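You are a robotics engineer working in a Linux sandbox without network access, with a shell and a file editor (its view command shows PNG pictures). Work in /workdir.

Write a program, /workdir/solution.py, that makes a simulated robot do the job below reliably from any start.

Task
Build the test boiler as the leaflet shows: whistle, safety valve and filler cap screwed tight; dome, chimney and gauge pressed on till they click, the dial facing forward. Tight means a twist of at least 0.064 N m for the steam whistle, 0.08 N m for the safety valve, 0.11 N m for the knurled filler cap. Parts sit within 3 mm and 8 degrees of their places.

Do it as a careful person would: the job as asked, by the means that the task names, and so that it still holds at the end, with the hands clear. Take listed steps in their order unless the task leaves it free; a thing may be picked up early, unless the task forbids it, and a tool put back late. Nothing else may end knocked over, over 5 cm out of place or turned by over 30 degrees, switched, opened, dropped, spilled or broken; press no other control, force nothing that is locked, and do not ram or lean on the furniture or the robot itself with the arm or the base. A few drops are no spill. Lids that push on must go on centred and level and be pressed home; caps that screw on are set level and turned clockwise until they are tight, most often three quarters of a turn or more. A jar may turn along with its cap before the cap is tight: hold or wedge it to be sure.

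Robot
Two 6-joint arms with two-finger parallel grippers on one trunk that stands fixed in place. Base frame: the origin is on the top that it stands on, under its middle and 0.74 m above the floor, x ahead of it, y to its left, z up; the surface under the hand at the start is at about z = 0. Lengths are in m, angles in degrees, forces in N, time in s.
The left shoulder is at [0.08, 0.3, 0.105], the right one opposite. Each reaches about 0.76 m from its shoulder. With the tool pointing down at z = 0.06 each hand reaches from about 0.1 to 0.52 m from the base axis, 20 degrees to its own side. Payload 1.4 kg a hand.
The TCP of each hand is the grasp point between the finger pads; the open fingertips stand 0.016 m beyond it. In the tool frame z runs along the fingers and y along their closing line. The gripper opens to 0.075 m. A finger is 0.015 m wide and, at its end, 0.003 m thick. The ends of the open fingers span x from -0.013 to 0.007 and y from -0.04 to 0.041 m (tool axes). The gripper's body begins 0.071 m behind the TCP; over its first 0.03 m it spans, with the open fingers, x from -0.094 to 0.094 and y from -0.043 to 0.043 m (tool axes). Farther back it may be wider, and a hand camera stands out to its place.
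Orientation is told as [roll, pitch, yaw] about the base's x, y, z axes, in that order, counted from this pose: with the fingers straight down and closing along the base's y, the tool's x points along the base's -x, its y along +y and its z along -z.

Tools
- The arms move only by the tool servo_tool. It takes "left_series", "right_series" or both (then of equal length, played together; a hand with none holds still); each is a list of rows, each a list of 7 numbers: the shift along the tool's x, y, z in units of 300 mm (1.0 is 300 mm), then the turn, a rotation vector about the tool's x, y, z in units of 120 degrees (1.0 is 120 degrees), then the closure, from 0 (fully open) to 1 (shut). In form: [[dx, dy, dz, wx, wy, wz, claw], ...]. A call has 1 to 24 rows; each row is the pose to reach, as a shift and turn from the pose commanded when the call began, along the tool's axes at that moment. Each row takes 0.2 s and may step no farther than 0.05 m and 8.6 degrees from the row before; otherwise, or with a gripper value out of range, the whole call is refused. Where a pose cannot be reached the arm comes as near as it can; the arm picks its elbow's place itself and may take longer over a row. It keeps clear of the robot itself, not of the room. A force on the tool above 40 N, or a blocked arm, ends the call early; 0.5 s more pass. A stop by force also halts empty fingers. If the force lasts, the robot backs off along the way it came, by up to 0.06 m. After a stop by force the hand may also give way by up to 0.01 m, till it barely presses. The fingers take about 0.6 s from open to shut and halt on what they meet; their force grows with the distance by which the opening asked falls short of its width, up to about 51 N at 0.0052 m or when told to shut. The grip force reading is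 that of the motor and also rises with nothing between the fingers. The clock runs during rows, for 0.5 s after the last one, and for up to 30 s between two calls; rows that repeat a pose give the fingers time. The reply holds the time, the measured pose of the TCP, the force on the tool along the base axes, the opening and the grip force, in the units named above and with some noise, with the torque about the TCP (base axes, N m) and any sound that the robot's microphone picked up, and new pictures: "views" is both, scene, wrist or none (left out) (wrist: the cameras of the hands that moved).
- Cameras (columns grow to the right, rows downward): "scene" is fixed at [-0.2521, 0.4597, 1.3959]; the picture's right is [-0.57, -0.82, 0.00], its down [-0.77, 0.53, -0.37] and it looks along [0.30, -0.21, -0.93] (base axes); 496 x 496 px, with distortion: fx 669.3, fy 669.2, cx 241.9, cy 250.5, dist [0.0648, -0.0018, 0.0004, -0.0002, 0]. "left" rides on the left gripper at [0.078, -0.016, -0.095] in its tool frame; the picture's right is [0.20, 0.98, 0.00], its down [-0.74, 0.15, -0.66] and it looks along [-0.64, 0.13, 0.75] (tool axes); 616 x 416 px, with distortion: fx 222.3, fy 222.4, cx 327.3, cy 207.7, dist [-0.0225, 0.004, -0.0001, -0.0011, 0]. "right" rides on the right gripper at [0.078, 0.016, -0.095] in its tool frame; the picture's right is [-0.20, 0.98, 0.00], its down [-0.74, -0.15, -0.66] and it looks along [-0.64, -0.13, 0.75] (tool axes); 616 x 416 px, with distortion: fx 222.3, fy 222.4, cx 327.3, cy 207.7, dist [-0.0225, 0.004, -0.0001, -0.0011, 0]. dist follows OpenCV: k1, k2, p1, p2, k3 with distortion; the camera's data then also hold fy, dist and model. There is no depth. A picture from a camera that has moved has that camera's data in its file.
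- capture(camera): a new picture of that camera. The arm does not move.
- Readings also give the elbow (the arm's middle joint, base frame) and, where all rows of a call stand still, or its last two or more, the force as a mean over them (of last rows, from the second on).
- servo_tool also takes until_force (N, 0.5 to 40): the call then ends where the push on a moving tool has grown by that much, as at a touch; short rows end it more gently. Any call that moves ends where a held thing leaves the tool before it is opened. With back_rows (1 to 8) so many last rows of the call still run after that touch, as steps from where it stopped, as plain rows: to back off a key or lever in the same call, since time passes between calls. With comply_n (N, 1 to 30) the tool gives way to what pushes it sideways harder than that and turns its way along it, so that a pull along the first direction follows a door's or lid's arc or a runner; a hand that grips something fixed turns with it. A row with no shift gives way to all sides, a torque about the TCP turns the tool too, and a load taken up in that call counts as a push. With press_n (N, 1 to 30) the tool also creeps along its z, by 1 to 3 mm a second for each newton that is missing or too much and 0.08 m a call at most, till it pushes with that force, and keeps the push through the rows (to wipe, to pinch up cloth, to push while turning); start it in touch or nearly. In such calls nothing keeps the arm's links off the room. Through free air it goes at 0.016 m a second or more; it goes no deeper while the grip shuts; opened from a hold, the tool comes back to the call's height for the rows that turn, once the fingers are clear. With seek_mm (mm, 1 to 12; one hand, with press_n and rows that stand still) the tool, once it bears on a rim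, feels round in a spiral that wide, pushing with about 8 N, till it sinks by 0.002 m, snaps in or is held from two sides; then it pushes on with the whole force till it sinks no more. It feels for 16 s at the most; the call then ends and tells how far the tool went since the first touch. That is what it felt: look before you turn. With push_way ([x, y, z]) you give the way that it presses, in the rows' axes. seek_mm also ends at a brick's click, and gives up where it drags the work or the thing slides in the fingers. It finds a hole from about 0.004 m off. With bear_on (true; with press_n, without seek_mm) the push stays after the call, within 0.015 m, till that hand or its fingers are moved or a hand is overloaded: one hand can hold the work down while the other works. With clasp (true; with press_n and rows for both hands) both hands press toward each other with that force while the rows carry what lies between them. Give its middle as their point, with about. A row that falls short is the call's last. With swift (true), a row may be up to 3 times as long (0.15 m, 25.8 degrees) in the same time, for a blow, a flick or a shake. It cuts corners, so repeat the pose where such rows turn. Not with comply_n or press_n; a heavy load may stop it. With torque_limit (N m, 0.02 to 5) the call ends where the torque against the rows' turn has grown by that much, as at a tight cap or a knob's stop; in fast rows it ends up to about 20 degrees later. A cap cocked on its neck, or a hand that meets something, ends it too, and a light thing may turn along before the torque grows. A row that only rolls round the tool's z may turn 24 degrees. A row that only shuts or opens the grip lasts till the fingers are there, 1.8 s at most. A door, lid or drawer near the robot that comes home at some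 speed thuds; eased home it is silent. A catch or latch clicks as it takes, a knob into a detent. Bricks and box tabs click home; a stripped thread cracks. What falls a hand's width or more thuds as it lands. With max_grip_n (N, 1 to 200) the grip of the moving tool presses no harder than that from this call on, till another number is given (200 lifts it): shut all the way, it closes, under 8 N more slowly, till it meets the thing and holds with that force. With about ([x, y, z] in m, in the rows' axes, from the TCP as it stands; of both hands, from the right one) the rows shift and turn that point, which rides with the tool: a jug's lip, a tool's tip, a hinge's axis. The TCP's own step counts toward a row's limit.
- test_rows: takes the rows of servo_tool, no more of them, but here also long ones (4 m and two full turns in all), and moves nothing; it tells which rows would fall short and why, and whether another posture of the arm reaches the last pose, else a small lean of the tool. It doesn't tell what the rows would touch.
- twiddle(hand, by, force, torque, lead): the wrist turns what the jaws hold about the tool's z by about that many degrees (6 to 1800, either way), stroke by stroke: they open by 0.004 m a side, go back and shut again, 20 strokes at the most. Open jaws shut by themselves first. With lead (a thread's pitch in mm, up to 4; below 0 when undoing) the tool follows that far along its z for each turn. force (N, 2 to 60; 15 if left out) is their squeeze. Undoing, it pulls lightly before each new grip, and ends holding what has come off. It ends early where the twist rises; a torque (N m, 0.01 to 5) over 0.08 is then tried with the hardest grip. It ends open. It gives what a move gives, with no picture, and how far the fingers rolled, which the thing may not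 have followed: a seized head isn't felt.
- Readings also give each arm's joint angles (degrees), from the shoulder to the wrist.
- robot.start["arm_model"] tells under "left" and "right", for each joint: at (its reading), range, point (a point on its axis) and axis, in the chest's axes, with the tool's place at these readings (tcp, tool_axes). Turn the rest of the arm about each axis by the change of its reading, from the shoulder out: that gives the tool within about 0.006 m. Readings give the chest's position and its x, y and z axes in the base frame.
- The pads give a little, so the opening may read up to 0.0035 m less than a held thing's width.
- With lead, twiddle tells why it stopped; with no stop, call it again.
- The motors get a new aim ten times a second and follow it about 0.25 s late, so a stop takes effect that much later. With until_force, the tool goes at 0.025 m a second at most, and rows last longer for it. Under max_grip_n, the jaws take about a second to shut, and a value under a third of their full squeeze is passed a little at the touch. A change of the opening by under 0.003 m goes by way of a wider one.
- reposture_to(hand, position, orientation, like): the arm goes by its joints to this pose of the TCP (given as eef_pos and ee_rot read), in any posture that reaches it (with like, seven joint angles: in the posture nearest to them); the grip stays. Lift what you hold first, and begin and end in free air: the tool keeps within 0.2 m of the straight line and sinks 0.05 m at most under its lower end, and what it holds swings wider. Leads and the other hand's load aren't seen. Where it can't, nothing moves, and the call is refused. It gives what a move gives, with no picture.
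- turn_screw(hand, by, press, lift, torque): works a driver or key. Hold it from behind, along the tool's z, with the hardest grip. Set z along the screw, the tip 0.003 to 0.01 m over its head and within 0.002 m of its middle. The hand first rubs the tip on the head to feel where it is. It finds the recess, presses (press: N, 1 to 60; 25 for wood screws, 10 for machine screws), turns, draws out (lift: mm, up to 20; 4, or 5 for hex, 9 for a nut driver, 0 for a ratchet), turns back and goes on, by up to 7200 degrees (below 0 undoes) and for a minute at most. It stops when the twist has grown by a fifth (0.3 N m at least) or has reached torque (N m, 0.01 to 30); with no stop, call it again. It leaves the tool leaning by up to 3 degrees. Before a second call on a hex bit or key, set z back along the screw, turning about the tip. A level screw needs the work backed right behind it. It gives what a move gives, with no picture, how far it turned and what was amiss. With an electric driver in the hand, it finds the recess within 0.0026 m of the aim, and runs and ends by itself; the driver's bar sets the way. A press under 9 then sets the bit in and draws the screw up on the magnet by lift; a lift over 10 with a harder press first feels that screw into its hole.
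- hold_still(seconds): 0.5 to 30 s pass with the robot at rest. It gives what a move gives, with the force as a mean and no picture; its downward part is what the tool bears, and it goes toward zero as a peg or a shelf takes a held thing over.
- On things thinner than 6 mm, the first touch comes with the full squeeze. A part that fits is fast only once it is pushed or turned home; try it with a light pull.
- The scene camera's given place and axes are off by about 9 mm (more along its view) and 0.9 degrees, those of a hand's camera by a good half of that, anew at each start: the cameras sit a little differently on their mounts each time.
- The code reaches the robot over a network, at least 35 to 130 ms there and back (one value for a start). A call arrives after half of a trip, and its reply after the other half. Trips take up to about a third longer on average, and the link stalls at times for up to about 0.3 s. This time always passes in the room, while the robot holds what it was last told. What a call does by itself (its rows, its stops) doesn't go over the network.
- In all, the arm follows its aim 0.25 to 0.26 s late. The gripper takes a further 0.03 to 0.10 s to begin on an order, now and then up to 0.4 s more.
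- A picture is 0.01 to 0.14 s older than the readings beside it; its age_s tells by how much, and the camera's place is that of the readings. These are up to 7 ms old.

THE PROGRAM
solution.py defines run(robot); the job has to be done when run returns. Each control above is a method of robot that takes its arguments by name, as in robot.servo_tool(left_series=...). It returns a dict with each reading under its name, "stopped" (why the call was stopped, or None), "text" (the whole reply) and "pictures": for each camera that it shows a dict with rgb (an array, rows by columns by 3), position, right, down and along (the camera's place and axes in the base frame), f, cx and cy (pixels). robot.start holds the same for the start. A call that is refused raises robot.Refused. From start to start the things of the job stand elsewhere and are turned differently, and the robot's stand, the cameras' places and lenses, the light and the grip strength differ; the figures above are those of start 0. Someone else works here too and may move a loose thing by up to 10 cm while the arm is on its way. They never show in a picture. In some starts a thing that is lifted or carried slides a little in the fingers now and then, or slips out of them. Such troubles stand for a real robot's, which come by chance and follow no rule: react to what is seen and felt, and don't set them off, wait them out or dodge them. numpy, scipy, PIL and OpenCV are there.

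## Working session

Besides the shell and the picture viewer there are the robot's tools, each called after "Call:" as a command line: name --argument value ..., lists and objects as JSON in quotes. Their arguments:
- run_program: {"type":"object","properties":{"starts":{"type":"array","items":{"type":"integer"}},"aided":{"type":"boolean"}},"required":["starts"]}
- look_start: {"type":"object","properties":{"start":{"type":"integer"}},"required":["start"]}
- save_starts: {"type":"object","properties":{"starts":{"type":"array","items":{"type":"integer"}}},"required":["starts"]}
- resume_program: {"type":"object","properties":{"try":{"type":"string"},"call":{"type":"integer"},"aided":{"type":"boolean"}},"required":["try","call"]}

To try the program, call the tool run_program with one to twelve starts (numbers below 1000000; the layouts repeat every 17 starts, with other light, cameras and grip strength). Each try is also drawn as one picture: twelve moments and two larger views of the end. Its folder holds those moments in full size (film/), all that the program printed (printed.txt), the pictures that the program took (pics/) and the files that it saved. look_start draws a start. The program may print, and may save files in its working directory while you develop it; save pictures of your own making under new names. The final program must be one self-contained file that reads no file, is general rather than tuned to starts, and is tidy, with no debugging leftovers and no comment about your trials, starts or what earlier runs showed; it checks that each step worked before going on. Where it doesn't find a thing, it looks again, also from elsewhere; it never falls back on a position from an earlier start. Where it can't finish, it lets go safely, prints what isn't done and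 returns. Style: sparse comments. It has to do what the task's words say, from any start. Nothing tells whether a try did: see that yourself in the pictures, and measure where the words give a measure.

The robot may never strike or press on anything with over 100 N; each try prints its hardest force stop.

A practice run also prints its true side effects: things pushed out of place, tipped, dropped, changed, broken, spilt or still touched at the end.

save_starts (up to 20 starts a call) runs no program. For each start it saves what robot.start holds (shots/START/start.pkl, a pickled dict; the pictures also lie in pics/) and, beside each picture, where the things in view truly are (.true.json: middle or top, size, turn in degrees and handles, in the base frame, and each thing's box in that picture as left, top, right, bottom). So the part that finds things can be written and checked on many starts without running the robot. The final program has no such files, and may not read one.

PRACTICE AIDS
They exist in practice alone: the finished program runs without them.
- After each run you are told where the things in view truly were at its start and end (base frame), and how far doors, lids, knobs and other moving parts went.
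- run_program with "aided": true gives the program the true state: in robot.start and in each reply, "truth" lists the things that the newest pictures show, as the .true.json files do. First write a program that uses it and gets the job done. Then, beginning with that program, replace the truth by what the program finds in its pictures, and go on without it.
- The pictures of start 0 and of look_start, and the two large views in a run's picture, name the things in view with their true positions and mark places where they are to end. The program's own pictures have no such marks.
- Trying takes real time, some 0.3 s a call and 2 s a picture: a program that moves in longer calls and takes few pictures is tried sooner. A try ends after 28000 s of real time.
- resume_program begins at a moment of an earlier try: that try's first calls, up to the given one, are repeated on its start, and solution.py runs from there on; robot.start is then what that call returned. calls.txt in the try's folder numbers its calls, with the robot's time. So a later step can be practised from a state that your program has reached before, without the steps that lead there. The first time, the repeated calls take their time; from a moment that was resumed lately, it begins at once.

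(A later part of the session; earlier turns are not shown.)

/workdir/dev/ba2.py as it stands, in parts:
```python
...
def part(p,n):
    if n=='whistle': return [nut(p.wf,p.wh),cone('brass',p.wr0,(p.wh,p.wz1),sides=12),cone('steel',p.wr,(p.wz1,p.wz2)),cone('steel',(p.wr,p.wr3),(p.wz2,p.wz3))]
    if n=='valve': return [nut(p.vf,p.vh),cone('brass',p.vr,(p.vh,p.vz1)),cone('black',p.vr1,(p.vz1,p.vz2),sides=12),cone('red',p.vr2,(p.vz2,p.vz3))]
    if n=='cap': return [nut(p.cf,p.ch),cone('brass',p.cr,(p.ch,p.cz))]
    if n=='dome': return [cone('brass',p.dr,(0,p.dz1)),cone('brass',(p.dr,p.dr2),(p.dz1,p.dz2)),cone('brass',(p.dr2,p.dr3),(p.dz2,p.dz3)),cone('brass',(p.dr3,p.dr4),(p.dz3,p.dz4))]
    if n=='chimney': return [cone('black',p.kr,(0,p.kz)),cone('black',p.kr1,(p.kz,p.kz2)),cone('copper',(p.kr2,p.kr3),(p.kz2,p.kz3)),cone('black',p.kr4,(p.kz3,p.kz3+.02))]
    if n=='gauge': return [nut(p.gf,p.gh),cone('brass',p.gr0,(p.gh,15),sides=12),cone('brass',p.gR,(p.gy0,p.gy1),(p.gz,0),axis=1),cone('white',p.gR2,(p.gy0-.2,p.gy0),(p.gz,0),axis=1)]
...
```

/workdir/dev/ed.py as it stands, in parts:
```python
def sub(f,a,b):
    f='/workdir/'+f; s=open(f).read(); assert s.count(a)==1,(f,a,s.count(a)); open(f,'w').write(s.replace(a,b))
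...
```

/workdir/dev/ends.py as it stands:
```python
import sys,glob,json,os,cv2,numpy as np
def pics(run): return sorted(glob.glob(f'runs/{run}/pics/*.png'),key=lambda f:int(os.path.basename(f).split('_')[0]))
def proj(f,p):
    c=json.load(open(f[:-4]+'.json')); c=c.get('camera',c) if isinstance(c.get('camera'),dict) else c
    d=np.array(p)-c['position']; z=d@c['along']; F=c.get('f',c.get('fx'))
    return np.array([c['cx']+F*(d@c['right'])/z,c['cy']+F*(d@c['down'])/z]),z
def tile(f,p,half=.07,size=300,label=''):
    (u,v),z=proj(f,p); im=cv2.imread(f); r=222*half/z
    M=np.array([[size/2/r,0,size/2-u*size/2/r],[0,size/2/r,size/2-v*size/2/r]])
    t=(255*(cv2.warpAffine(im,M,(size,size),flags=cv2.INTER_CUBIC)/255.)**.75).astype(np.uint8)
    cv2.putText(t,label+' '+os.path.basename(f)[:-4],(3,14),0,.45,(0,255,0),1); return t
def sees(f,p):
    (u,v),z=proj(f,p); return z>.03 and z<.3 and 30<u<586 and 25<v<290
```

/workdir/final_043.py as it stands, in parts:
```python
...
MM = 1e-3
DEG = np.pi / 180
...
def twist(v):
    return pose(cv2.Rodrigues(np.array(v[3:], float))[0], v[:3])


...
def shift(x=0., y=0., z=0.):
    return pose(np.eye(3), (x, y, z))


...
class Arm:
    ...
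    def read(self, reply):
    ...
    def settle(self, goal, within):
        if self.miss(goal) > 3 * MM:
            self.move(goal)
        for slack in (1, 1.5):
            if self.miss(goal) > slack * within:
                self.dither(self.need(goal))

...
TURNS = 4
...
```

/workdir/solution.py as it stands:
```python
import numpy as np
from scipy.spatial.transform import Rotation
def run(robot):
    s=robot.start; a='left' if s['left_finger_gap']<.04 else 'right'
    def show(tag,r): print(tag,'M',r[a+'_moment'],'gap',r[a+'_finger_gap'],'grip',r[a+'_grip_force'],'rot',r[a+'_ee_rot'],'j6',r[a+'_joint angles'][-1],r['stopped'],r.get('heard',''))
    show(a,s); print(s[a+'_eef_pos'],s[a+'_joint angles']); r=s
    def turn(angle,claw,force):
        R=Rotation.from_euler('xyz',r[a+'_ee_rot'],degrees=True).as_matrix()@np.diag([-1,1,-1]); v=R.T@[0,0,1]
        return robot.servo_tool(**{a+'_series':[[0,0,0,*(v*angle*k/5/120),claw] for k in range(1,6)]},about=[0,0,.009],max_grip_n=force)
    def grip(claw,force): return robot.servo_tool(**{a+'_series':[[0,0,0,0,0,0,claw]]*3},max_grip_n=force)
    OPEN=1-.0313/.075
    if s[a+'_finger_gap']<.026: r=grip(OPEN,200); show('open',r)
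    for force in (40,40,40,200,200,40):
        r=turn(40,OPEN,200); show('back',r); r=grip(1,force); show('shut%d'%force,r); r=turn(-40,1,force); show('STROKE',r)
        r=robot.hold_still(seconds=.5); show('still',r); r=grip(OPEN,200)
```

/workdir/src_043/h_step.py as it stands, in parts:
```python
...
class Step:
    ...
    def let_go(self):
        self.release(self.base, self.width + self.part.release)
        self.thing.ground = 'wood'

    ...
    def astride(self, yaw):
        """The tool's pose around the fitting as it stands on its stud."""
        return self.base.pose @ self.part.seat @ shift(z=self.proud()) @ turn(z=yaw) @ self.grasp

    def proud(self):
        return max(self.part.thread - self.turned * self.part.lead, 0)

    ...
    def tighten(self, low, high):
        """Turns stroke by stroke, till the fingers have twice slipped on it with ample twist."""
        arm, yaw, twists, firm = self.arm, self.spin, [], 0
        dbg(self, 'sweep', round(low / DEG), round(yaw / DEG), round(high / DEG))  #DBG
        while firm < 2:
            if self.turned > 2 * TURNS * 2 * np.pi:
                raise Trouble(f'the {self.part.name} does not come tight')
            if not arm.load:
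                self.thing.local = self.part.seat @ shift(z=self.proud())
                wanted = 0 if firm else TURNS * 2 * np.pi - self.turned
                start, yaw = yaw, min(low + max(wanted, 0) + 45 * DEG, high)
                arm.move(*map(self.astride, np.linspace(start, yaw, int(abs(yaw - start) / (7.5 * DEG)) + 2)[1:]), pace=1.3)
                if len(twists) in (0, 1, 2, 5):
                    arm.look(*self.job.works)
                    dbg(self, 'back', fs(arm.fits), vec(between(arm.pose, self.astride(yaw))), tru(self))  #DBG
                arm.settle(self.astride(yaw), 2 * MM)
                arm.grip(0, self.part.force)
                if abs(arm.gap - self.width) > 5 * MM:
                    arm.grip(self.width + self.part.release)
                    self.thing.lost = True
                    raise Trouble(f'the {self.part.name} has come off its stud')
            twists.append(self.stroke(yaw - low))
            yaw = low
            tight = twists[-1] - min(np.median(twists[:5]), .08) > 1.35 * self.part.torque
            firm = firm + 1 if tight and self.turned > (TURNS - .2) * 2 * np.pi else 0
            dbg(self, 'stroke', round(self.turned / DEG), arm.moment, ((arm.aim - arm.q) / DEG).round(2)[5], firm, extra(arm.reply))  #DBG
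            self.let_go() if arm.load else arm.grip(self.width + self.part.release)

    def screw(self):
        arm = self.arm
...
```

```bash
cd /workdir && export OMP_NUM_THREADS=1 && cp final_043.py solution.py && cat > /tmp/e10.py <<'E'
exec(open('/workdir/dev/ed.py').read())
f='src/h_step.py'
sub(f,'''        """Turns stroke by stroke, till the fingers have twice slipped on it with ample twist."""
''','''        """Turns stroke by stroke, till the fingers have twice slipped on it with ample twist.

        Once that is overdue, the hand opens wider, looks anew, grips its hardest and takes whole strokes.
        """
''')
sub(f,'''            if not arm.load:
                self.thing.local = self.part.seat @ shift(z=self.proud())
                wanted = 0 if firm else TURNS * 2 * np.pi - self.turned
                start, yaw = yaw, min(low + max(wanted, 0) + 45 * DEG, high)
''','''            overdue = self.turned > (TURNS + .4) * 2 * np.pi
            if not arm.load:
                self.thing.local = self.part.seat @ shift(z=self.proud())
                wanted = 0 if firm else TURNS * 2 * np.pi - self.turned
                start, yaw = yaw, high if overdue else min(low + max(wanted, 0) + 45 * DEG, high)
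''')
sub(f,'''                if len(twists) in (0, 1, 2, 5):''','''                if overdue or len(twists) in (0, 1, 2, 5):''')
sub(f,'''                arm.settle(self.astride(yaw), 2 * MM)
                arm.grip(0, self.part.force)
''','''                arm.settle(self.astride(yaw), 2 * MM)
                arm.grip(0, 200 if overdue else self.part.force)
''')
sub(f,'''            self.let_go() if arm.load else arm.grip(self.width + self.part.release)

    def screw''','''            self.let_go() if arm.load else arm.grip(self.width + self.part.release + 4 * MM * overdue)

    def screw''')
E
python3 /tmp/e10.py; ./build.sh dev/harness.py; grep -n "moment" dev/dry.py | cut -c1-220; sed 's/tight = twists\[-1\] - min/tight = self.turned > 4.9 * 2 * np.pi and twists[-1] - min/' solution.py > /tmp/late.py; cp solution.py /tmp/dbg_build.py; cp /tmp/late.py solution.py; timeout 120 python3 dev/dry.py 62 2>&1 | tail -3 | cut -c1-200; ./build.sh && python3 dev/lint.py; cp solution.py final_045.py; diff final_043.py solution.py | grep -c '^[<>]'; python3 - <<'E'
exec(open('/workdir/dev/ends.py').read())
rows=[]
for run,ns in (('043_start205',(83,86,107,112)),('043_start212',(89,92,117,122)),('043_start213',(143,150,187,191))):
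    P={int(os.path.basename(f).split('_')[0]):f for f in pics(run) if 'scene' not in f}
    rows.append(np.hstack([tile(P[n],(.185,.205,.02),.09,260,run[-3:]) for n in ns]))
cv2.imwrite('/workdir/v/a.png',np.vstack(rows))
E
```

```text
the boiler is built
62 t1086 pics 113 cpu 36 ['corner [1 1] 10', 'corner [1 1] 10', 'sweep 27 107 187', 'sweep 62 92 202', 'sweep 47 77 107'] | []
unused []
attrs never read []
undefined []
lines 2339 longest 136 open/pickle []
14
```

View /workdir/v/a.png

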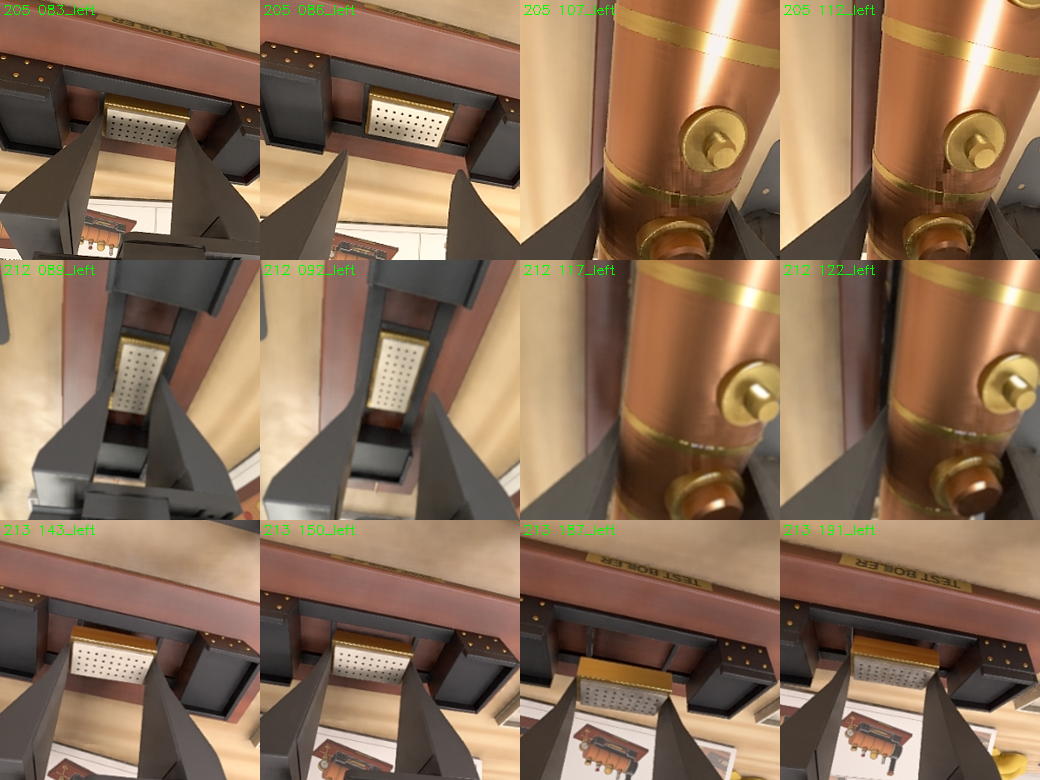

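```bash
cd /workdir; cmp solution.py final_045.py && echo same; python3 -c "import ast;ast.parse(open('solution.py').read());print('ok')"; ls runs | tail -5; nproc; uptime
```

```text
same
ok
043_start211
043_start212
043_start213
043_start214
044_start207
2
 07:03:11 up 18:43,  0 users,  load average: 0.40, 0.13, 0.06
```

Call:
run_program --starts '[215,216,217,218,219,220,221]'

```text
start 215: the program ran to its end; ended at 1530 s after 734 calls; force stops 0; side effects: none; picture: runs/045_start215/film.png
truly, at the start (base frame, m): ceramic burner middle [0.133, 0.045, 0.012], turned -90.0 degrees; copper boiler barrel middle [0.207, 0.095, 0.042], turned -90.0 degrees; steam whistle middle [0.17, -0.434, 0.024], turned -115.0 degrees; safety valve middle [0.142, -0.493, 0.02], turned -115.0 degrees; knurled filler cap middle [0.114, -0.553, 0.014], turned -115.0 degrees; brass steam dome middle [0.239, -0.466, 0.018], turned -115.0 degrees; black chimney middle [0.211, -0.526, 0.04], turned -115.0 degrees; pressure gauge middle [0.183, -0.586, 0.027], turned -115.0 degrees; blue sock middle [0.4, 0.269, 0.003], its own corners (two of the hem, then the upper outer ends) [[0.219, 0.313, 0.006], [0.394, 0.185, 0.002], [0.594, 0.284, 0.003], [0.557, 0.35, 0.006]], the middle of its top edge [0.372, 0.281, 0.002], 100% lying open; blue sock middle [0.4, 0.386, 0.003], its own corners (two of the hem, then the upper outer ends) [[0.219, 0.43, 0.006], [0.394, 0.302, 0.002], [0.594, 0.401, 0.003], [0.557, 0.467, 0.006]], the middle of its top edge [0.372, 0.398, 0.002], 100% lying open; shallow white tray middle [0.177, -0.51, 0.007], turned -115.0 degrees; yellow duster middle [0.562, 0.124, 0.019], its own corners [[0.654, 0.187, 0.015], [0.647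, 0.08, 0.003], [0.454, 0.065, 0.005], [0.603, 0.225, 0.015]], 30% lying open; shallow cream tray middle [0.175, 0.095, 0.007], turned -90.0 degrees; boiler firebox middle [0.185, -0.205, 0.03], turned -90.0 degrees
truly, at the end (base frame, m): ceramic burner middle [0.185, -0.195, 0.02], turned -90.0 degrees; copper boiler barrel middle [0.185, -0.194, 0.074], turned -90.0 degrees; steam whistle middle [0.185, -0.15, 0.123], turned 1.0 degrees; safety valve middle [0.185, -0.238, 0.119], turned 49.0 degrees; knurled filler cap middle [0.185, -0.28, 0.113], turned -38.0 degrees; brass steam dome middle [0.185, -0.194, 0.117], turned -123.0 degrees; black chimney middle [0.186, -0.108, 0.139], turned 1.0 degrees; pressure gauge middle [0.155, -0.323, 0.075], turned -90.0 degrees; boiler leaflet middle [0.46, -0.241, 0.133], turned -95.0 degrees; blue sock middle [0.4, 0.269, 0.003], its own corners (two of the hem, then the upper outer ends) [[0.219, 0.313, 0.006], [0.394, 0.185, 0.002], [0.594, 0.284, 0.003], [0.557, 0.35, 0.006]], the middle of its top edge [0.372, 0.281, 0.002], 100% lying open; blue sock middle [0.4, 0.386, 0.003], its own corners (two of the hem, then the upper outer ends) [[0.219, 0.43, 0.006], [0.394, 0.302, 0.002], [0.594, 0.401, 0.003], [0.557, 0.467, 0.006]], the middle of its top edge [0.372, 0.398, 0.002], 100% lying open; boiler firebox middle [0.185, -0.205, 0.03], turned -90.0 degrees; shallow cream tray middle [0.175, 0.095, 0.007], turned -90.0 degrees; shallow white tray middle [0.176, -0.51, 0.007], turned -115.0 degrees
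the firebox is not where it was
the right arm cannot reach its goal
the boiler is built

start 216: the program ran to its end; ended at 1763 s after 808 calls; force stops 0; side effects: none; picture: runs/045_start216/film.png
truly, at the start (base frame, m): ceramic burner middle [0.133, 0.045, 0.012], turned -90.0 degrees; copper boiler barrel middle [0.207, 0.095, 0.042], turned -90.0 degrees; steam whistle middle [0.153, -0.448, 0.024], turned -102.0 degrees; safety valve middle [0.139, -0.513, 0.02], turned -102.0 degrees; knurled filler cap middle [0.125, -0.577, 0.014], turned -102.0 degrees; brass steam dome middle [0.227, -0.464, 0.018], turned -102.0 degrees; black chimney middle [0.213, -0.528, 0.04], turned -102.0 degrees; pressure gauge middle [0.2, -0.593, 0.027], turned -102.0 degrees; blue sock middle [0.4, 0.269, 0.003], its own corners (two of the hem, then the upper outer ends) [[0.219, 0.313, 0.006], [0.394, 0.185, 0.002], [0.594, 0.284, 0.003], [0.557, 0.35, 0.006]], the middle of its top edge [0.372, 0.281, 0.002], 100% lying open; blue sock middle [0.4, 0.386, 0.003], its own corners (two of the hem, then the upper outer ends) [[0.219, 0.43, 0.006], [0.394, 0.302, 0.002], [0.594, 0.401, 0.003], [0.557, 0.467, 0.006]], the middle of its top edge [0.372, 0.398, 0.002], 100% lying open; shallow white tray middle [0.176, -0.52, 0.007], turned -102.0 degrees; yellow duster middle [0.562, 0.124, 0.019], its own corners [[0.654, 0.187, 0.015], [0.647, 0.08, 0.003], [0.454, 0.065, 0.005], [0.603, 0.225, 0.015]], 30% lying open; shallow cream tray middle [0.175, 0.095, 0.007], turned -90.0 degrees; boiler firebox middle [0.185, -0.205, 0.03], turned -90.0 degrees
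truly, at the end (base frame, m): ceramic burner middle [0.185, -0.195, 0.02], turned -90.0 degrees; copper boiler barrel middle [0.185, -0.195, 0.074], turned -90.0 degrees; steam whistle middle [0.185, -0.151, 0.123], turned 30.0 degrees; safety valve middle [0.185, -0.239, 0.119], turned -23.0 degrees; knurled filler cap middle [0.185, -0.281, 0.113], turned 62.0 degrees; brass steam dome middle [0.185, -0.195, 0.117], turned -106.0 degrees; black chimney middle [0.186, -0.109, 0.139], turned 37.0 degrees; pressure gauge middle [0.155, -0.323, 0.075], turned -90.0 degrees; boiler leaflet middle [0.429, -0.244, 0.133], turned -90.0 degrees; blue sock middle [0.4, 0.269, 0.003], its own corners (two of the hem, then the upper outer ends) [[0.219, 0.313, 0.006], [0.394, 0.185, 0.002], [0.594, 0.284, 0.003], [0.557, 0.35, 0.006]], the middle of its top edge [0.372, 0.281, 0.002], 100% lying open; boiler firebox middle [0.185, -0.205, 0.03], turned -90.0 degrees; blue sock middle [0.4, 0.386, 0.003], its own corners (two of the hem, then the upper outer ends) [[0.219, 0.43, 0.006], [0.394, 0.302, 0.002], [0.594, 0.401, 0.003], [0.557, 0.467, 0.006]], the middle of its top edge [0.372, 0.398, 0.002], 100% lying open; shallow cream tray middle [0.175, 0.095, 0.007], turned -90.0 degrees; shallow white tray middle [0.176, -0.52, 0.007], turned -102.0 degrees
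the burner has slipped out of the fingers
the cap has slipped out of the fingers
the right arm was stopped: a pose is out of reach
the right hand cannot get clear
the boiler is built

start 217: the program ran to its end; ended at 1294 s after 584 calls; force stops 0; side effects: none; picture: runs/045_start217/film.png
truly, at the start (base frame, m): ceramic burner middle [0.133, 0.445, 0.012], turned -90.0 degrees; copper boiler barrel middle [0.207, 0.495, 0.042], turned -90.0 degrees; steam whistle middle [0.137, -0.039, 0.024], turned -90.0 degrees; safety valve middle [0.137, -0.105, 0.02], turned -90.0 degrees; knurled filler cap middle [0.137, -0.171, 0.014], turned -90.0 degrees; brass steam dome middle [0.213, -0.039, 0.018], turned -90.0 degrees; black chimney middle [0.213, -0.105, 0.04], turned -90.0 degrees; pressure gauge middle [0.213, -0.171, 0.027], turned -90.0 degrees; boiler leaflet middle [0.433, 0.188, 0.133], turned -93.0 degrees; boiler firebox middle [0.185, 0.195, 0.03], turned -90.0 degrees; shallow cream tray middle [0.175, 0.495, 0.007], turned -90.0 degrees; shallow white tray middle [0.175, -0.105, 0.007], turned -90.0 degrees; yellow duster middle [0.562, 0.524, 0.019], its own corners [[0.654, 0.587, 0.015], [0.647, 0.48, 0.003], [0.454, 0.465, 0.005], [0.603, 0.625, 0.015]], 30% lying open; blue sock middle [0.4, 0.669, 0.003], its own corners (two of the hem, then the upper outer ends) [[0.219, 0.713, 0.006], [0.394, 0.585, 0.002], [0.594, 0.684, 0.003], [0.557, 0.75, 0.006]], the middle of its top edge [0.372, 0.681, 0.002], 100% lying open
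truly, at the end (base frame, m): ceramic burner middle [0.185, 0.206, 0.02], turned 90.0 degrees; copper boiler barrel middle [0.185, 0.206, 0.074], turned -90.0 degrees; steam whistle middle [0.185, 0.25, 0.123], turned -1.0 degrees; safety valve middle [0.185, 0.162, 0.119], turned -77.0 degrees; knurled filler cap middle [0.185, 0.12, 0.113], turned -158.0 degrees; brass steam dome middle [0.185, 0.206, 0.117], turned 167.0 degrees; black chimney middle [0.185, 0.292, 0.139], turned -3.0 degrees; pressure gauge middle [0.155, 0.077, 0.075], turned -90.0 degrees; boiler leaflet middle [0.433, 0.188, 0.133], turned -93.0 degrees; boiler firebox middle [0.185, 0.195, 0.03], turned -90.0 degrees; shallow cream tray middle [0.175, 0.495, 0.007], turned -90.0 degrees; shallow white tray middle [0.175, -0.105, 0.007], turned -90.0 degrees
the burner is not where it was
the boiler is built

start 218: the program ran to its end; ended at 1281 s after 600 calls; force stops 0; side effects: none; picture: runs/045_start218/film.png
truly, at the start (base frame, m): ceramic burner middle [0.133, 0.445, 0.012], turned -90.0 degrees; copper boiler barrel middle [0.207, 0.495, 0.042], turned -90.0 degrees; steam whistle middle [0.136, -0.063, 0.024], turned -91.0 degrees; safety valve middle [0.135, -0.129, 0.02], turned -91.0 degrees; knurled filler cap middle [0.135, -0.195, 0.014], turned -91.0 degrees; brass steam dome middle [0.212, -0.063, 0.018], turned -91.0 degrees; black chimney middle [0.211, -0.129, 0.04], turned -91.0 degrees; pressure gauge middle [0.21, -0.195, 0.027], turned -91.0 degrees; boiler leaflet middle [0.441, 0.172, 0.133], turned -82.0 degrees; boiler firebox middle [0.185, 0.195, 0.03], turned -90.0 degrees; shallow cream tray middle [0.175, 0.495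, 0.007], turned -90.0 degrees; shallow white tray middle [0.173, -0.129, 0.007], turned -91.0 degrees; yellow duster middle [0.562, 0.524, 0.019], its own corners [[0.654, 0.587, 0.015], [0.647, 0.48, 0.003], [0.454, 0.465, 0.005], [0.603, 0.625, 0.015]], 30% lying open; blue sock middle [0.4, 0.669, 0.003], its own corners (two of the hem, then the upper outer ends) [[0.219, 0.713, 0.006], [0.394, 0.585, 0.002], [0.594, 0.684, 0.003], [0.557, 0.75, 0.006]], the middle of its top edge [0.372, 0.681, 0.002], 100% lying open
truly, at the end (base frame, m): copper boiler barrel middle [0.185, 0.205, 0.074], turned -90.0 degrees; steam whistle middle [0.185, 0.249, 0.123], turned 0.0 degrees; safety valve middle [0.185, 0.161, 0.119], turned -149.0 degrees; knurled filler cap middle [0.185, 0.119, 0.113], turned 133.0 degrees; brass steam dome middle [0.185, 0.205, 0.117], turned -147.0 degrees; black chimney middle [0.186, 0.291, 0.139], turned -8.0 degrees; pressure gauge middle [0.155, 0.077, 0.075], turned -90.0 degrees; boiler leaflet middle [0.441, 0.172, 0.133], turned -82.0 degrees; boiler firebox middle [0.185, 0.195, 0.03], turned -90.0 degrees; shallow white tray middle [0.173, -0.129, 0.007], turned -91.0 degrees; shallow cream tray middle [0.175, 0.495, 0.007], turned -90.0 degrees
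the boiler is built

start 219: the program ran to its end; ended at 1635 s after 745 calls; force stops 0; side effects: none; picture: runs/045_start219/film.png
truly, at the start (base frame, m): ceramic burner middle [0.133, 0.045, 0.012], turned -90.0 degrees; copper boiler barrel middle [0.207, 0.095, 0.042], turned -90.0 degrees; steam whistle middle [0.153, -0.448, 0.024], turned -102.0 degrees; safety valve middle [0.14, -0.513, 0.02], turned -102.0 degrees; knurled filler cap middle [0.126, -0.578, 0.014], turned -102.0 degrees; brass steam dome middle [0.228, -0.464, 0.018], turned -102.0 degrees; black chimney middle [0.214, -0.528, 0.04], turned -102.0 degrees; pressure gauge middle [0.201, -0.593, 0.027], turned -102.0 degrees; blue sock middle [0.4, 0.269, 0.003], its own corners (two of the hem, then the upper outer ends) [[0.219, 0.313, 0.006], [0.394, 0.185, 0.002], [0.594, 0.284, 0.003], [0.557, 0.35, 0.006]], the middle of its top edge [0.372, 0.281, 0.002], 100% lying open; blue sock middle [0.4, 0.386, 0.003], its own corners (two of the hem, then the upper outer ends) [[0.219, 0.43, 0.006], [0.394, 0.302, 0.002], [0.594, 0.401, 0.003], [0.557, 0.467, 0.006]], the middle of its top edge [0.372, 0.398, 0.002], 100% lying open; shallow white tray middle [0.177, -0.521, 0.007], turned -102.0 degrees; yellow duster middle [0.562, 0.124, 0.019], its own corners [[0.654, 0.187, 0.015], [0.647, 0.08, 0.003], [0.454, 0.065, 0.005], [0.603, 0.225, 0.015]], 30% lying open; shallow cream tray middle [0.175, 0.095, 0.007], turned -90.0 degrees; boiler firebox middle [0.185, -0.205, 0.03], turned -90.0 degrees
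truly, at the end (base frame, m): ceramic burner middle [0.185, -0.195, 0.02], turned -90.0 degrees; copper boiler barrel middle [0.185, -0.195, 0.074], turned -90.0 degrees; steam whistle middle [0.185, -0.151, 0.123], turned 32.0 degrees; safety valve middle [0.185, -0.239, 0.119], turned -40.0 degrees; knurled filler cap middle [0.185, -0.281, 0.113], turned -32.0 degrees; brass steam dome middle [0.185, -0.195, 0.117], turned -112.0 degrees; black chimney middle [0.186, -0.109, 0.139], turned 16.0 degrees; pressure gauge middle [0.155, -0.323, 0.075], turned -90.0 degrees; boiler leaflet middle [0.43, -0.214, 0.133], turned -95.0 degrees; boiler firebox middle [0.185, -0.205, 0.03], turned -90.0 degrees; blue sock middle [0.4, 0.269, 0.003], its own corners (two of the hem, then the upper outer ends) [[0.219, 0.313, 0.006], [0.394, 0.185, 0.002], [0.594, 0.284, 0.003], [0.557, 0.35, 0.006]], the middle of its top edge [0.372, 0.281, 0.002], 100% lying open; blue sock middle [0.4, 0.386, 0.003], its own corners (two of the hem, then the upper outer ends) [[0.219, 0.43, 0.006], [0.394, 0.302, 0.002], [0.594, 0.401, 0.003], [0.557, 0.467, 0.006]], the middle of its top edge [0.372, 0.398, 0.002], 100% lying open; shallow cream tray middle [0.175, 0.095, 0.007], turned -90.0 degrees; shallow white tray middle [0.177, -0.521, 0.007], turned -102.0 degrees
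the firebox is not where it was
the right arm was stopped: a pose is out of reach
the right arm was stopped: a pose is out of reach
the right arm was stopped: a pose is out of reach
the boiler is built

start 220: the program ran to its end; ended at 1233 s after 552 calls; force stops 0; side effects: none; picture: runs/045_start220/film.png
truly, at the start (base frame, m): ceramic burner middle [0.133, 0.445, 0.012], turned -90.0 degrees; copper boiler barrel middle [0.207, 0.495, 0.042], turned -90.0 degrees; steam whistle middle [0.152, -0.01, 0.024], turned -101.0 degrees; safety valve middle [0.14, -0.075, 0.02], turned -101.0 degrees; knurled filler cap middle [0.127, -0.139, 0.014], turned -101.0 degrees; brass steam dome middle [0.227, -0.025, 0.018], turned -101.0 degrees; black chimney middle [0.214, -0.089, 0.04], turned -101.0 degrees; pressure gauge middle [0.202, -0.154, 0.027], turned -101.0 degrees; boiler leaflet middle [0.429, 0.171, 0.133], turned -98.0 degrees; boiler firebox middle [0.185, 0.195, 0.03], turned -90.0 degrees; shallow cream tray middle [0.175, 0.495, 0.007], turned -90.0 degrees; shallow white tray middle [0.177, -0.082, 0.007], turned -101.0 degrees; yellow duster middle [0.562, 0.524, 0.019], its own corners [[0.654, 0.587, 0.015], [0.647, 0.48, 0.003], [0.454, 0.465, 0.005], [0.603, 0.625, 0.015]], 30% lying open; blue sock middle [0.4, 0.669, 0.003], its own corners (two of the hem, then the upper outer ends) [[0.219, 0.713, 0.006], [0.394, 0.585, 0.002], [0.594, 0.684, 0.003], [0.557, 0.75, 0.006]], the middle of its top edge [0.372, 0.681, 0.002], 100% lying open
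truly, at the end (base frame, m): copper boiler barrel middle [0.185, 0.205, 0.074], turned -90.0 degrees; steam whistle middle [0.185, 0.249, 0.123], turned -21.0 degrees; safety valve middle [0.185, 0.161, 0.119], turned -74.0 degrees; knurled filler cap middle [0.184, 0.119, 0.113], turned -148.0 degrees; brass steam dome middle [0.185, 0.205, 0.117], turned -147.0 degrees; black chimney middle [0.186, 0.291, 0.139], turned -18.0 degrees; pressure gauge middle [0.155, 0.077, 0.075], turned -90.0 degrees; boiler leaflet middle [0.429, 0.171, 0.133], turned -98.0 degrees; boiler firebox middle [0.185, 0.195, 0.03], turned -90.0 degrees; shallow cream tray middle [0.175, 0.495, 0.007], turned -90.0 degrees; shallow white tray middle [0.177, -0.082, 0.007], turned -101.0 degrees
moved: cap
the boiler is built

start 221: the program ran to its end; ended at 1229 s after 561 calls; force stops 0; side effects: none; picture: runs/045_start221/film.png
truly, at the start (base frame, m): copper boiler barrel middle [0.207, 0.495, 0.042], turned -90.0 degrees; steam whistle middle [0.141, -0.021, 0.024], turned -95.0 degrees; safety valve middle [0.136, -0.087, 0.02], turned -95.0 degrees; knurled filler cap middle [0.131, -0.153, 0.014], turned -95.0 degrees; brass steam dome middle [0.217, -0.027, 0.018], turned -95.0 degrees; black chimney middle [0.211, -0.093, 0.04], turned -95.0 degrees; pressure gauge middle [0.206, -0.159, 0.027], turned -95.0 degrees; boiler leaflet middle [0.427, 0.205, 0.133], turned -90.0 degrees; boiler firebox middle [0.185, 0.195, 0.03], turned -90.0 degrees; shallow cream tray middle [0.175, 0.495, 0.007], turned -90.0 degrees; shallow white tray middle [0.174, -0.09, 0.007], turned -95.0 degrees; yellow duster middle [0.562, 0.524, 0.019],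 its own corners [[0.654, 0.587, 0.015], [0.647, 0.48, 0.003], [0.454, 0.465, 0.005], [0.603, 0.625, 0.015]], 30% lying open; blue sock middle [0.4, 0.669, 0.003], its own corners (two of the hem, then the upper outer ends) [[0.219, 0.713, 0.006], [0.394, 0.585, 0.002], [0.594, 0.684, 0.003], [0.557, 0.75, 0.006]], the middle of its top edge [0.372, 0.681, 0.002], 100% lying open
truly, at the end (base frame, m): copper boiler barrel middle [0.185, 0.205, 0.074], turned -90.0 degrees; steam whistle middle [0.185, 0.249, 0.123], turned -7.0 degrees; safety valve middle [0.185, 0.161, 0.119], turned -82.0 degrees; knurled filler cap middle [0.185, 0.119, 0.113], turned -165.0 degrees; brass steam dome middle [0.185, 0.205, 0.117], turned 166.0 degrees; black chimney middle [0.186, 0.291, 0.139], turned 7.0 degrees; pressure gauge middle [0.155, 0.077, 0.075], turned -90.0 degrees; boiler leaflet middle [0.427, 0.205, 0.133], turned -90.0 degrees; boiler firebox middle [0.185, 0.195, 0.03], turned -90.0 degrees; shallow cream tray middle [0.175, 0.495, 0.007], turned -90.0 degrees; shallow white tray middle [0.174, -0.09, 0.007], turned -95.0 degrees
the boiler is built
```

```bash
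cd /workdir; cmp solution.py final_045.py && echo same; cat dev/ends.py | head -80; for s in 215 216 217 218 219 220 221; do echo $s $(ls runs/045_start$s/pics/*.png | wc -l); done; ls runs/045_start218
```

```text
same
import sys,glob,json,os,cv2,numpy as np
def pics(run): return sorted(glob.glob(f'runs/{run}/pics/*.png'),key=lambda f:int(os.path.basename(f).split('_')[0]))
def proj(f,p):
    c=json.load(open(f[:-4]+'.json')); c=c.get('camera',c) if isinstance(c.get('camera'),dict) else c
    d=np.array(p)-c['position']; z=d@c['along']; F=c.get('f',c.get('fx'))
    return np.array([c['cx']+F*(d@c['right'])/z,c['cy']+F*(d@c['down'])/z]),z
def tile(f,p,half=.07,size=300,label=''):
    (u,v),z=proj(f,p); im=cv2.imread(f); r=222*half/z
    M=np.array([[size/2/r,0,size/2-u*size/2/r],[0,size/2/r,size/2-v*size/2/r]])
    t=(255*(cv2.warpAffine(im,M,(size,size),flags=cv2.INTER_CUBIC)/255.)**.75).astype(np.uint8)
    cv2.putText(t,label+' '+os.path.basename(f)[:-4],(3,14),0,.45,(0,255,0),1); return t
def sees(f,p):
    (u,v),z=proj(f,p); return z>.03 and z<.3 and 30<u<586 and 25<v<290
215 143
216 174
217 131
218 136
219 168
220 118
221 127
calls.txt
film
film.png
pics
printed.txt
solution.py
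```

View /workdir/runs/045_start216/film.png

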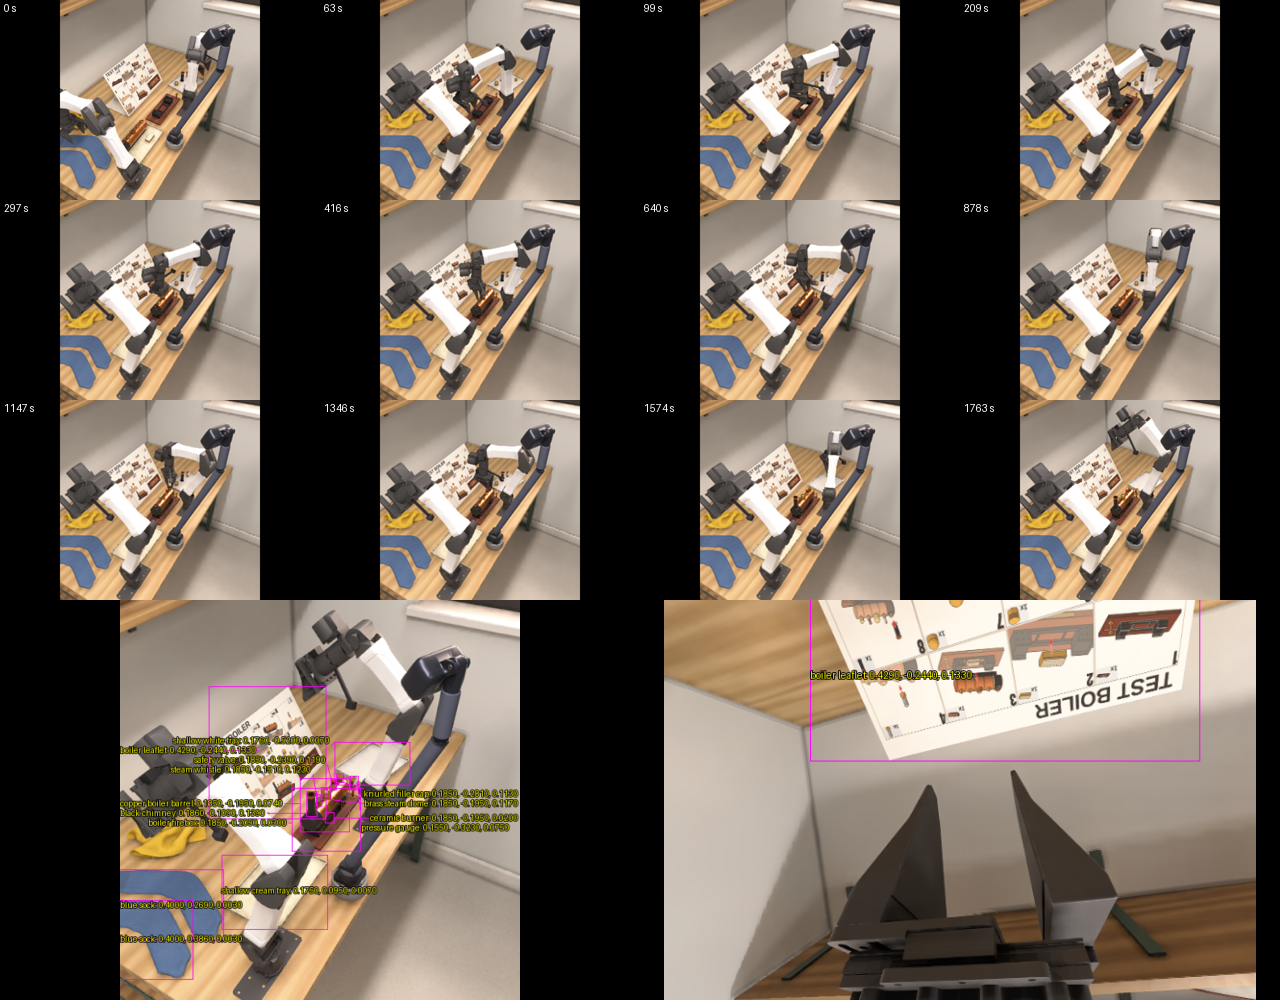

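```bash
cd /workdir; timeout 60 python3 - <<'E'
import sys; sys.path.insert(0,'dev')
from ends import *
p=(.185,.205,.02)
rows=[]
for run,lo,hi in (('043_start213',185,260),('045_start218',0,170),('045_start220',0,170),('045_start221',0,170)):
    fs=[f for f in pics(run) if 'scene' not in f and lo<=int(os.path.basename(f).split('_')[0])<=hi and sees(f,p)]
    print(run,[os.path.basename(f)[:-4] for f in fs])
    fs=fs[:16]
    ts=[tile(f,p,.085,190,run[-3:]) for f in fs]
    ts+=[np.zeros((190,190,3),np.uint8)]*(16-len(ts))
    rows+= [np.hstack(ts[:8]),np.hstack(ts[8:])]
cv2.imwrite('v/b.png',np.vstack(rows))
E
for s in 215 216 217 218 219 220 221; do echo $s clicks $(grep -ci click runs/045_start$s/calls.txt); done; head -c 600 runs/045_start218/calls.txt; cat runs/043_start21[234]/printed.txt
```

```text
043_start213 ['187_left', '189_left', '191_left', '195_left', '197_left', '201_left', '208_left', '211_left', '231_left', '233_left', '240_left', '246_left']
045_start218 ['003_left', '010_left', '015_left', '072_left', '074_left', '077_left', '081_left', '083_left', '086_left', '090_left', '098_left', '101_left', '126_left', '128_left', '136_left', '142_left', '162_left', '164_left', '166_left', '169_left']
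045_start220 ['003_left', '010_left', '015_left', '064_left', '066_left', '069_left', '073_left', '078_left', '086_left', '089_left', '115_left', '117_left', '119_left', '127_left', '133_left', '153_left', '155_left', '159_left', '164_left', '167_left', '169_left']
045_start221 ['003_left', '010_left', '015_left', '033_right', '065_left', '067_left', '070_left', '074_left', '076_left', '081_left', '089_left', '092_left', '114_left', '117_left', '124_left', '130_left', '154_left', '156_left', '159_left', '165_left', '167_left', '170_left']
215 clicks 0
216 clicks 0
217 clicks 0
218 clicks 0
219 clicks 0
220 clicks 0
221 clicks 0
1 1.0 s test_rows
2 3.0 s servo_tool
3 3.0 s capture
4 3.1 s test_rows
5 5.9 s servo_tool
6 6.0 s capture
7 6.1 s test_rows
8 8.2 s servo_tool
9 8.3 s capture
10 8.4 s test_rows
11 10.4 s servo_tool
12 11.9 s servo_tool
13 12.0 s capture
14 12.1 s test_rows
15 14.5 s servo_tool
16 16.8 s servo_tool
17 16.9 s test_rows
18 19.7 s servo_tool
19 19.7 s capture
20 19.9 s test_rows
21 22.6 s servo_tool
22 22.7 s capture
23 22.8 s test_rows
24 25.0 s servo_tool
25 25.0 s capture
26 25.1 s test_rows
27 27.1 s servo_tool
28 28.7 s servo_tool
29 28.7 s capture
30 58.8 s test_rows
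31 61.3 s servo_tool
32the boiler is built
moved: burner
the burner is not where it was
the burner does not go into its seat
the boiler is built
the boiler is built
```

View /workdir/v/b.png

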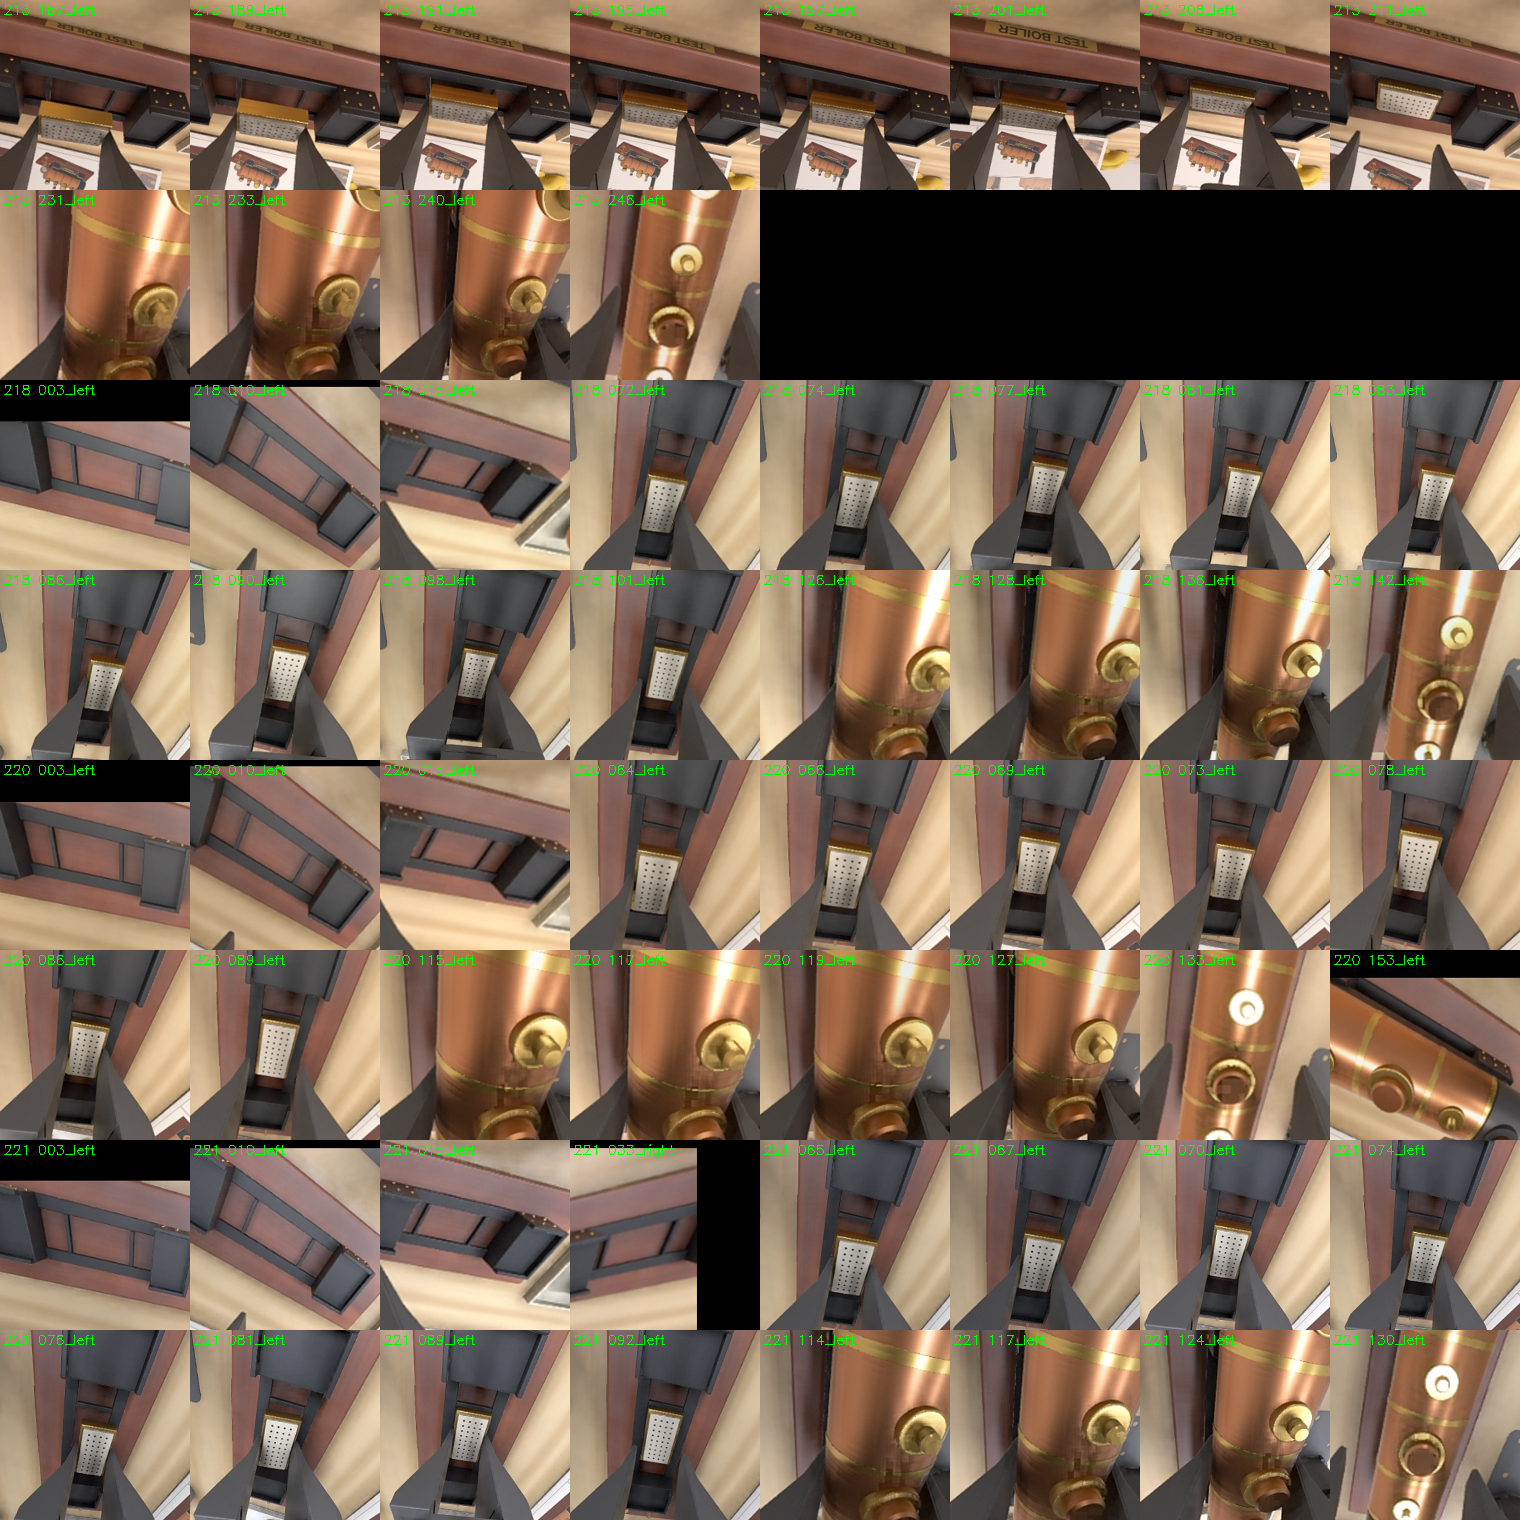

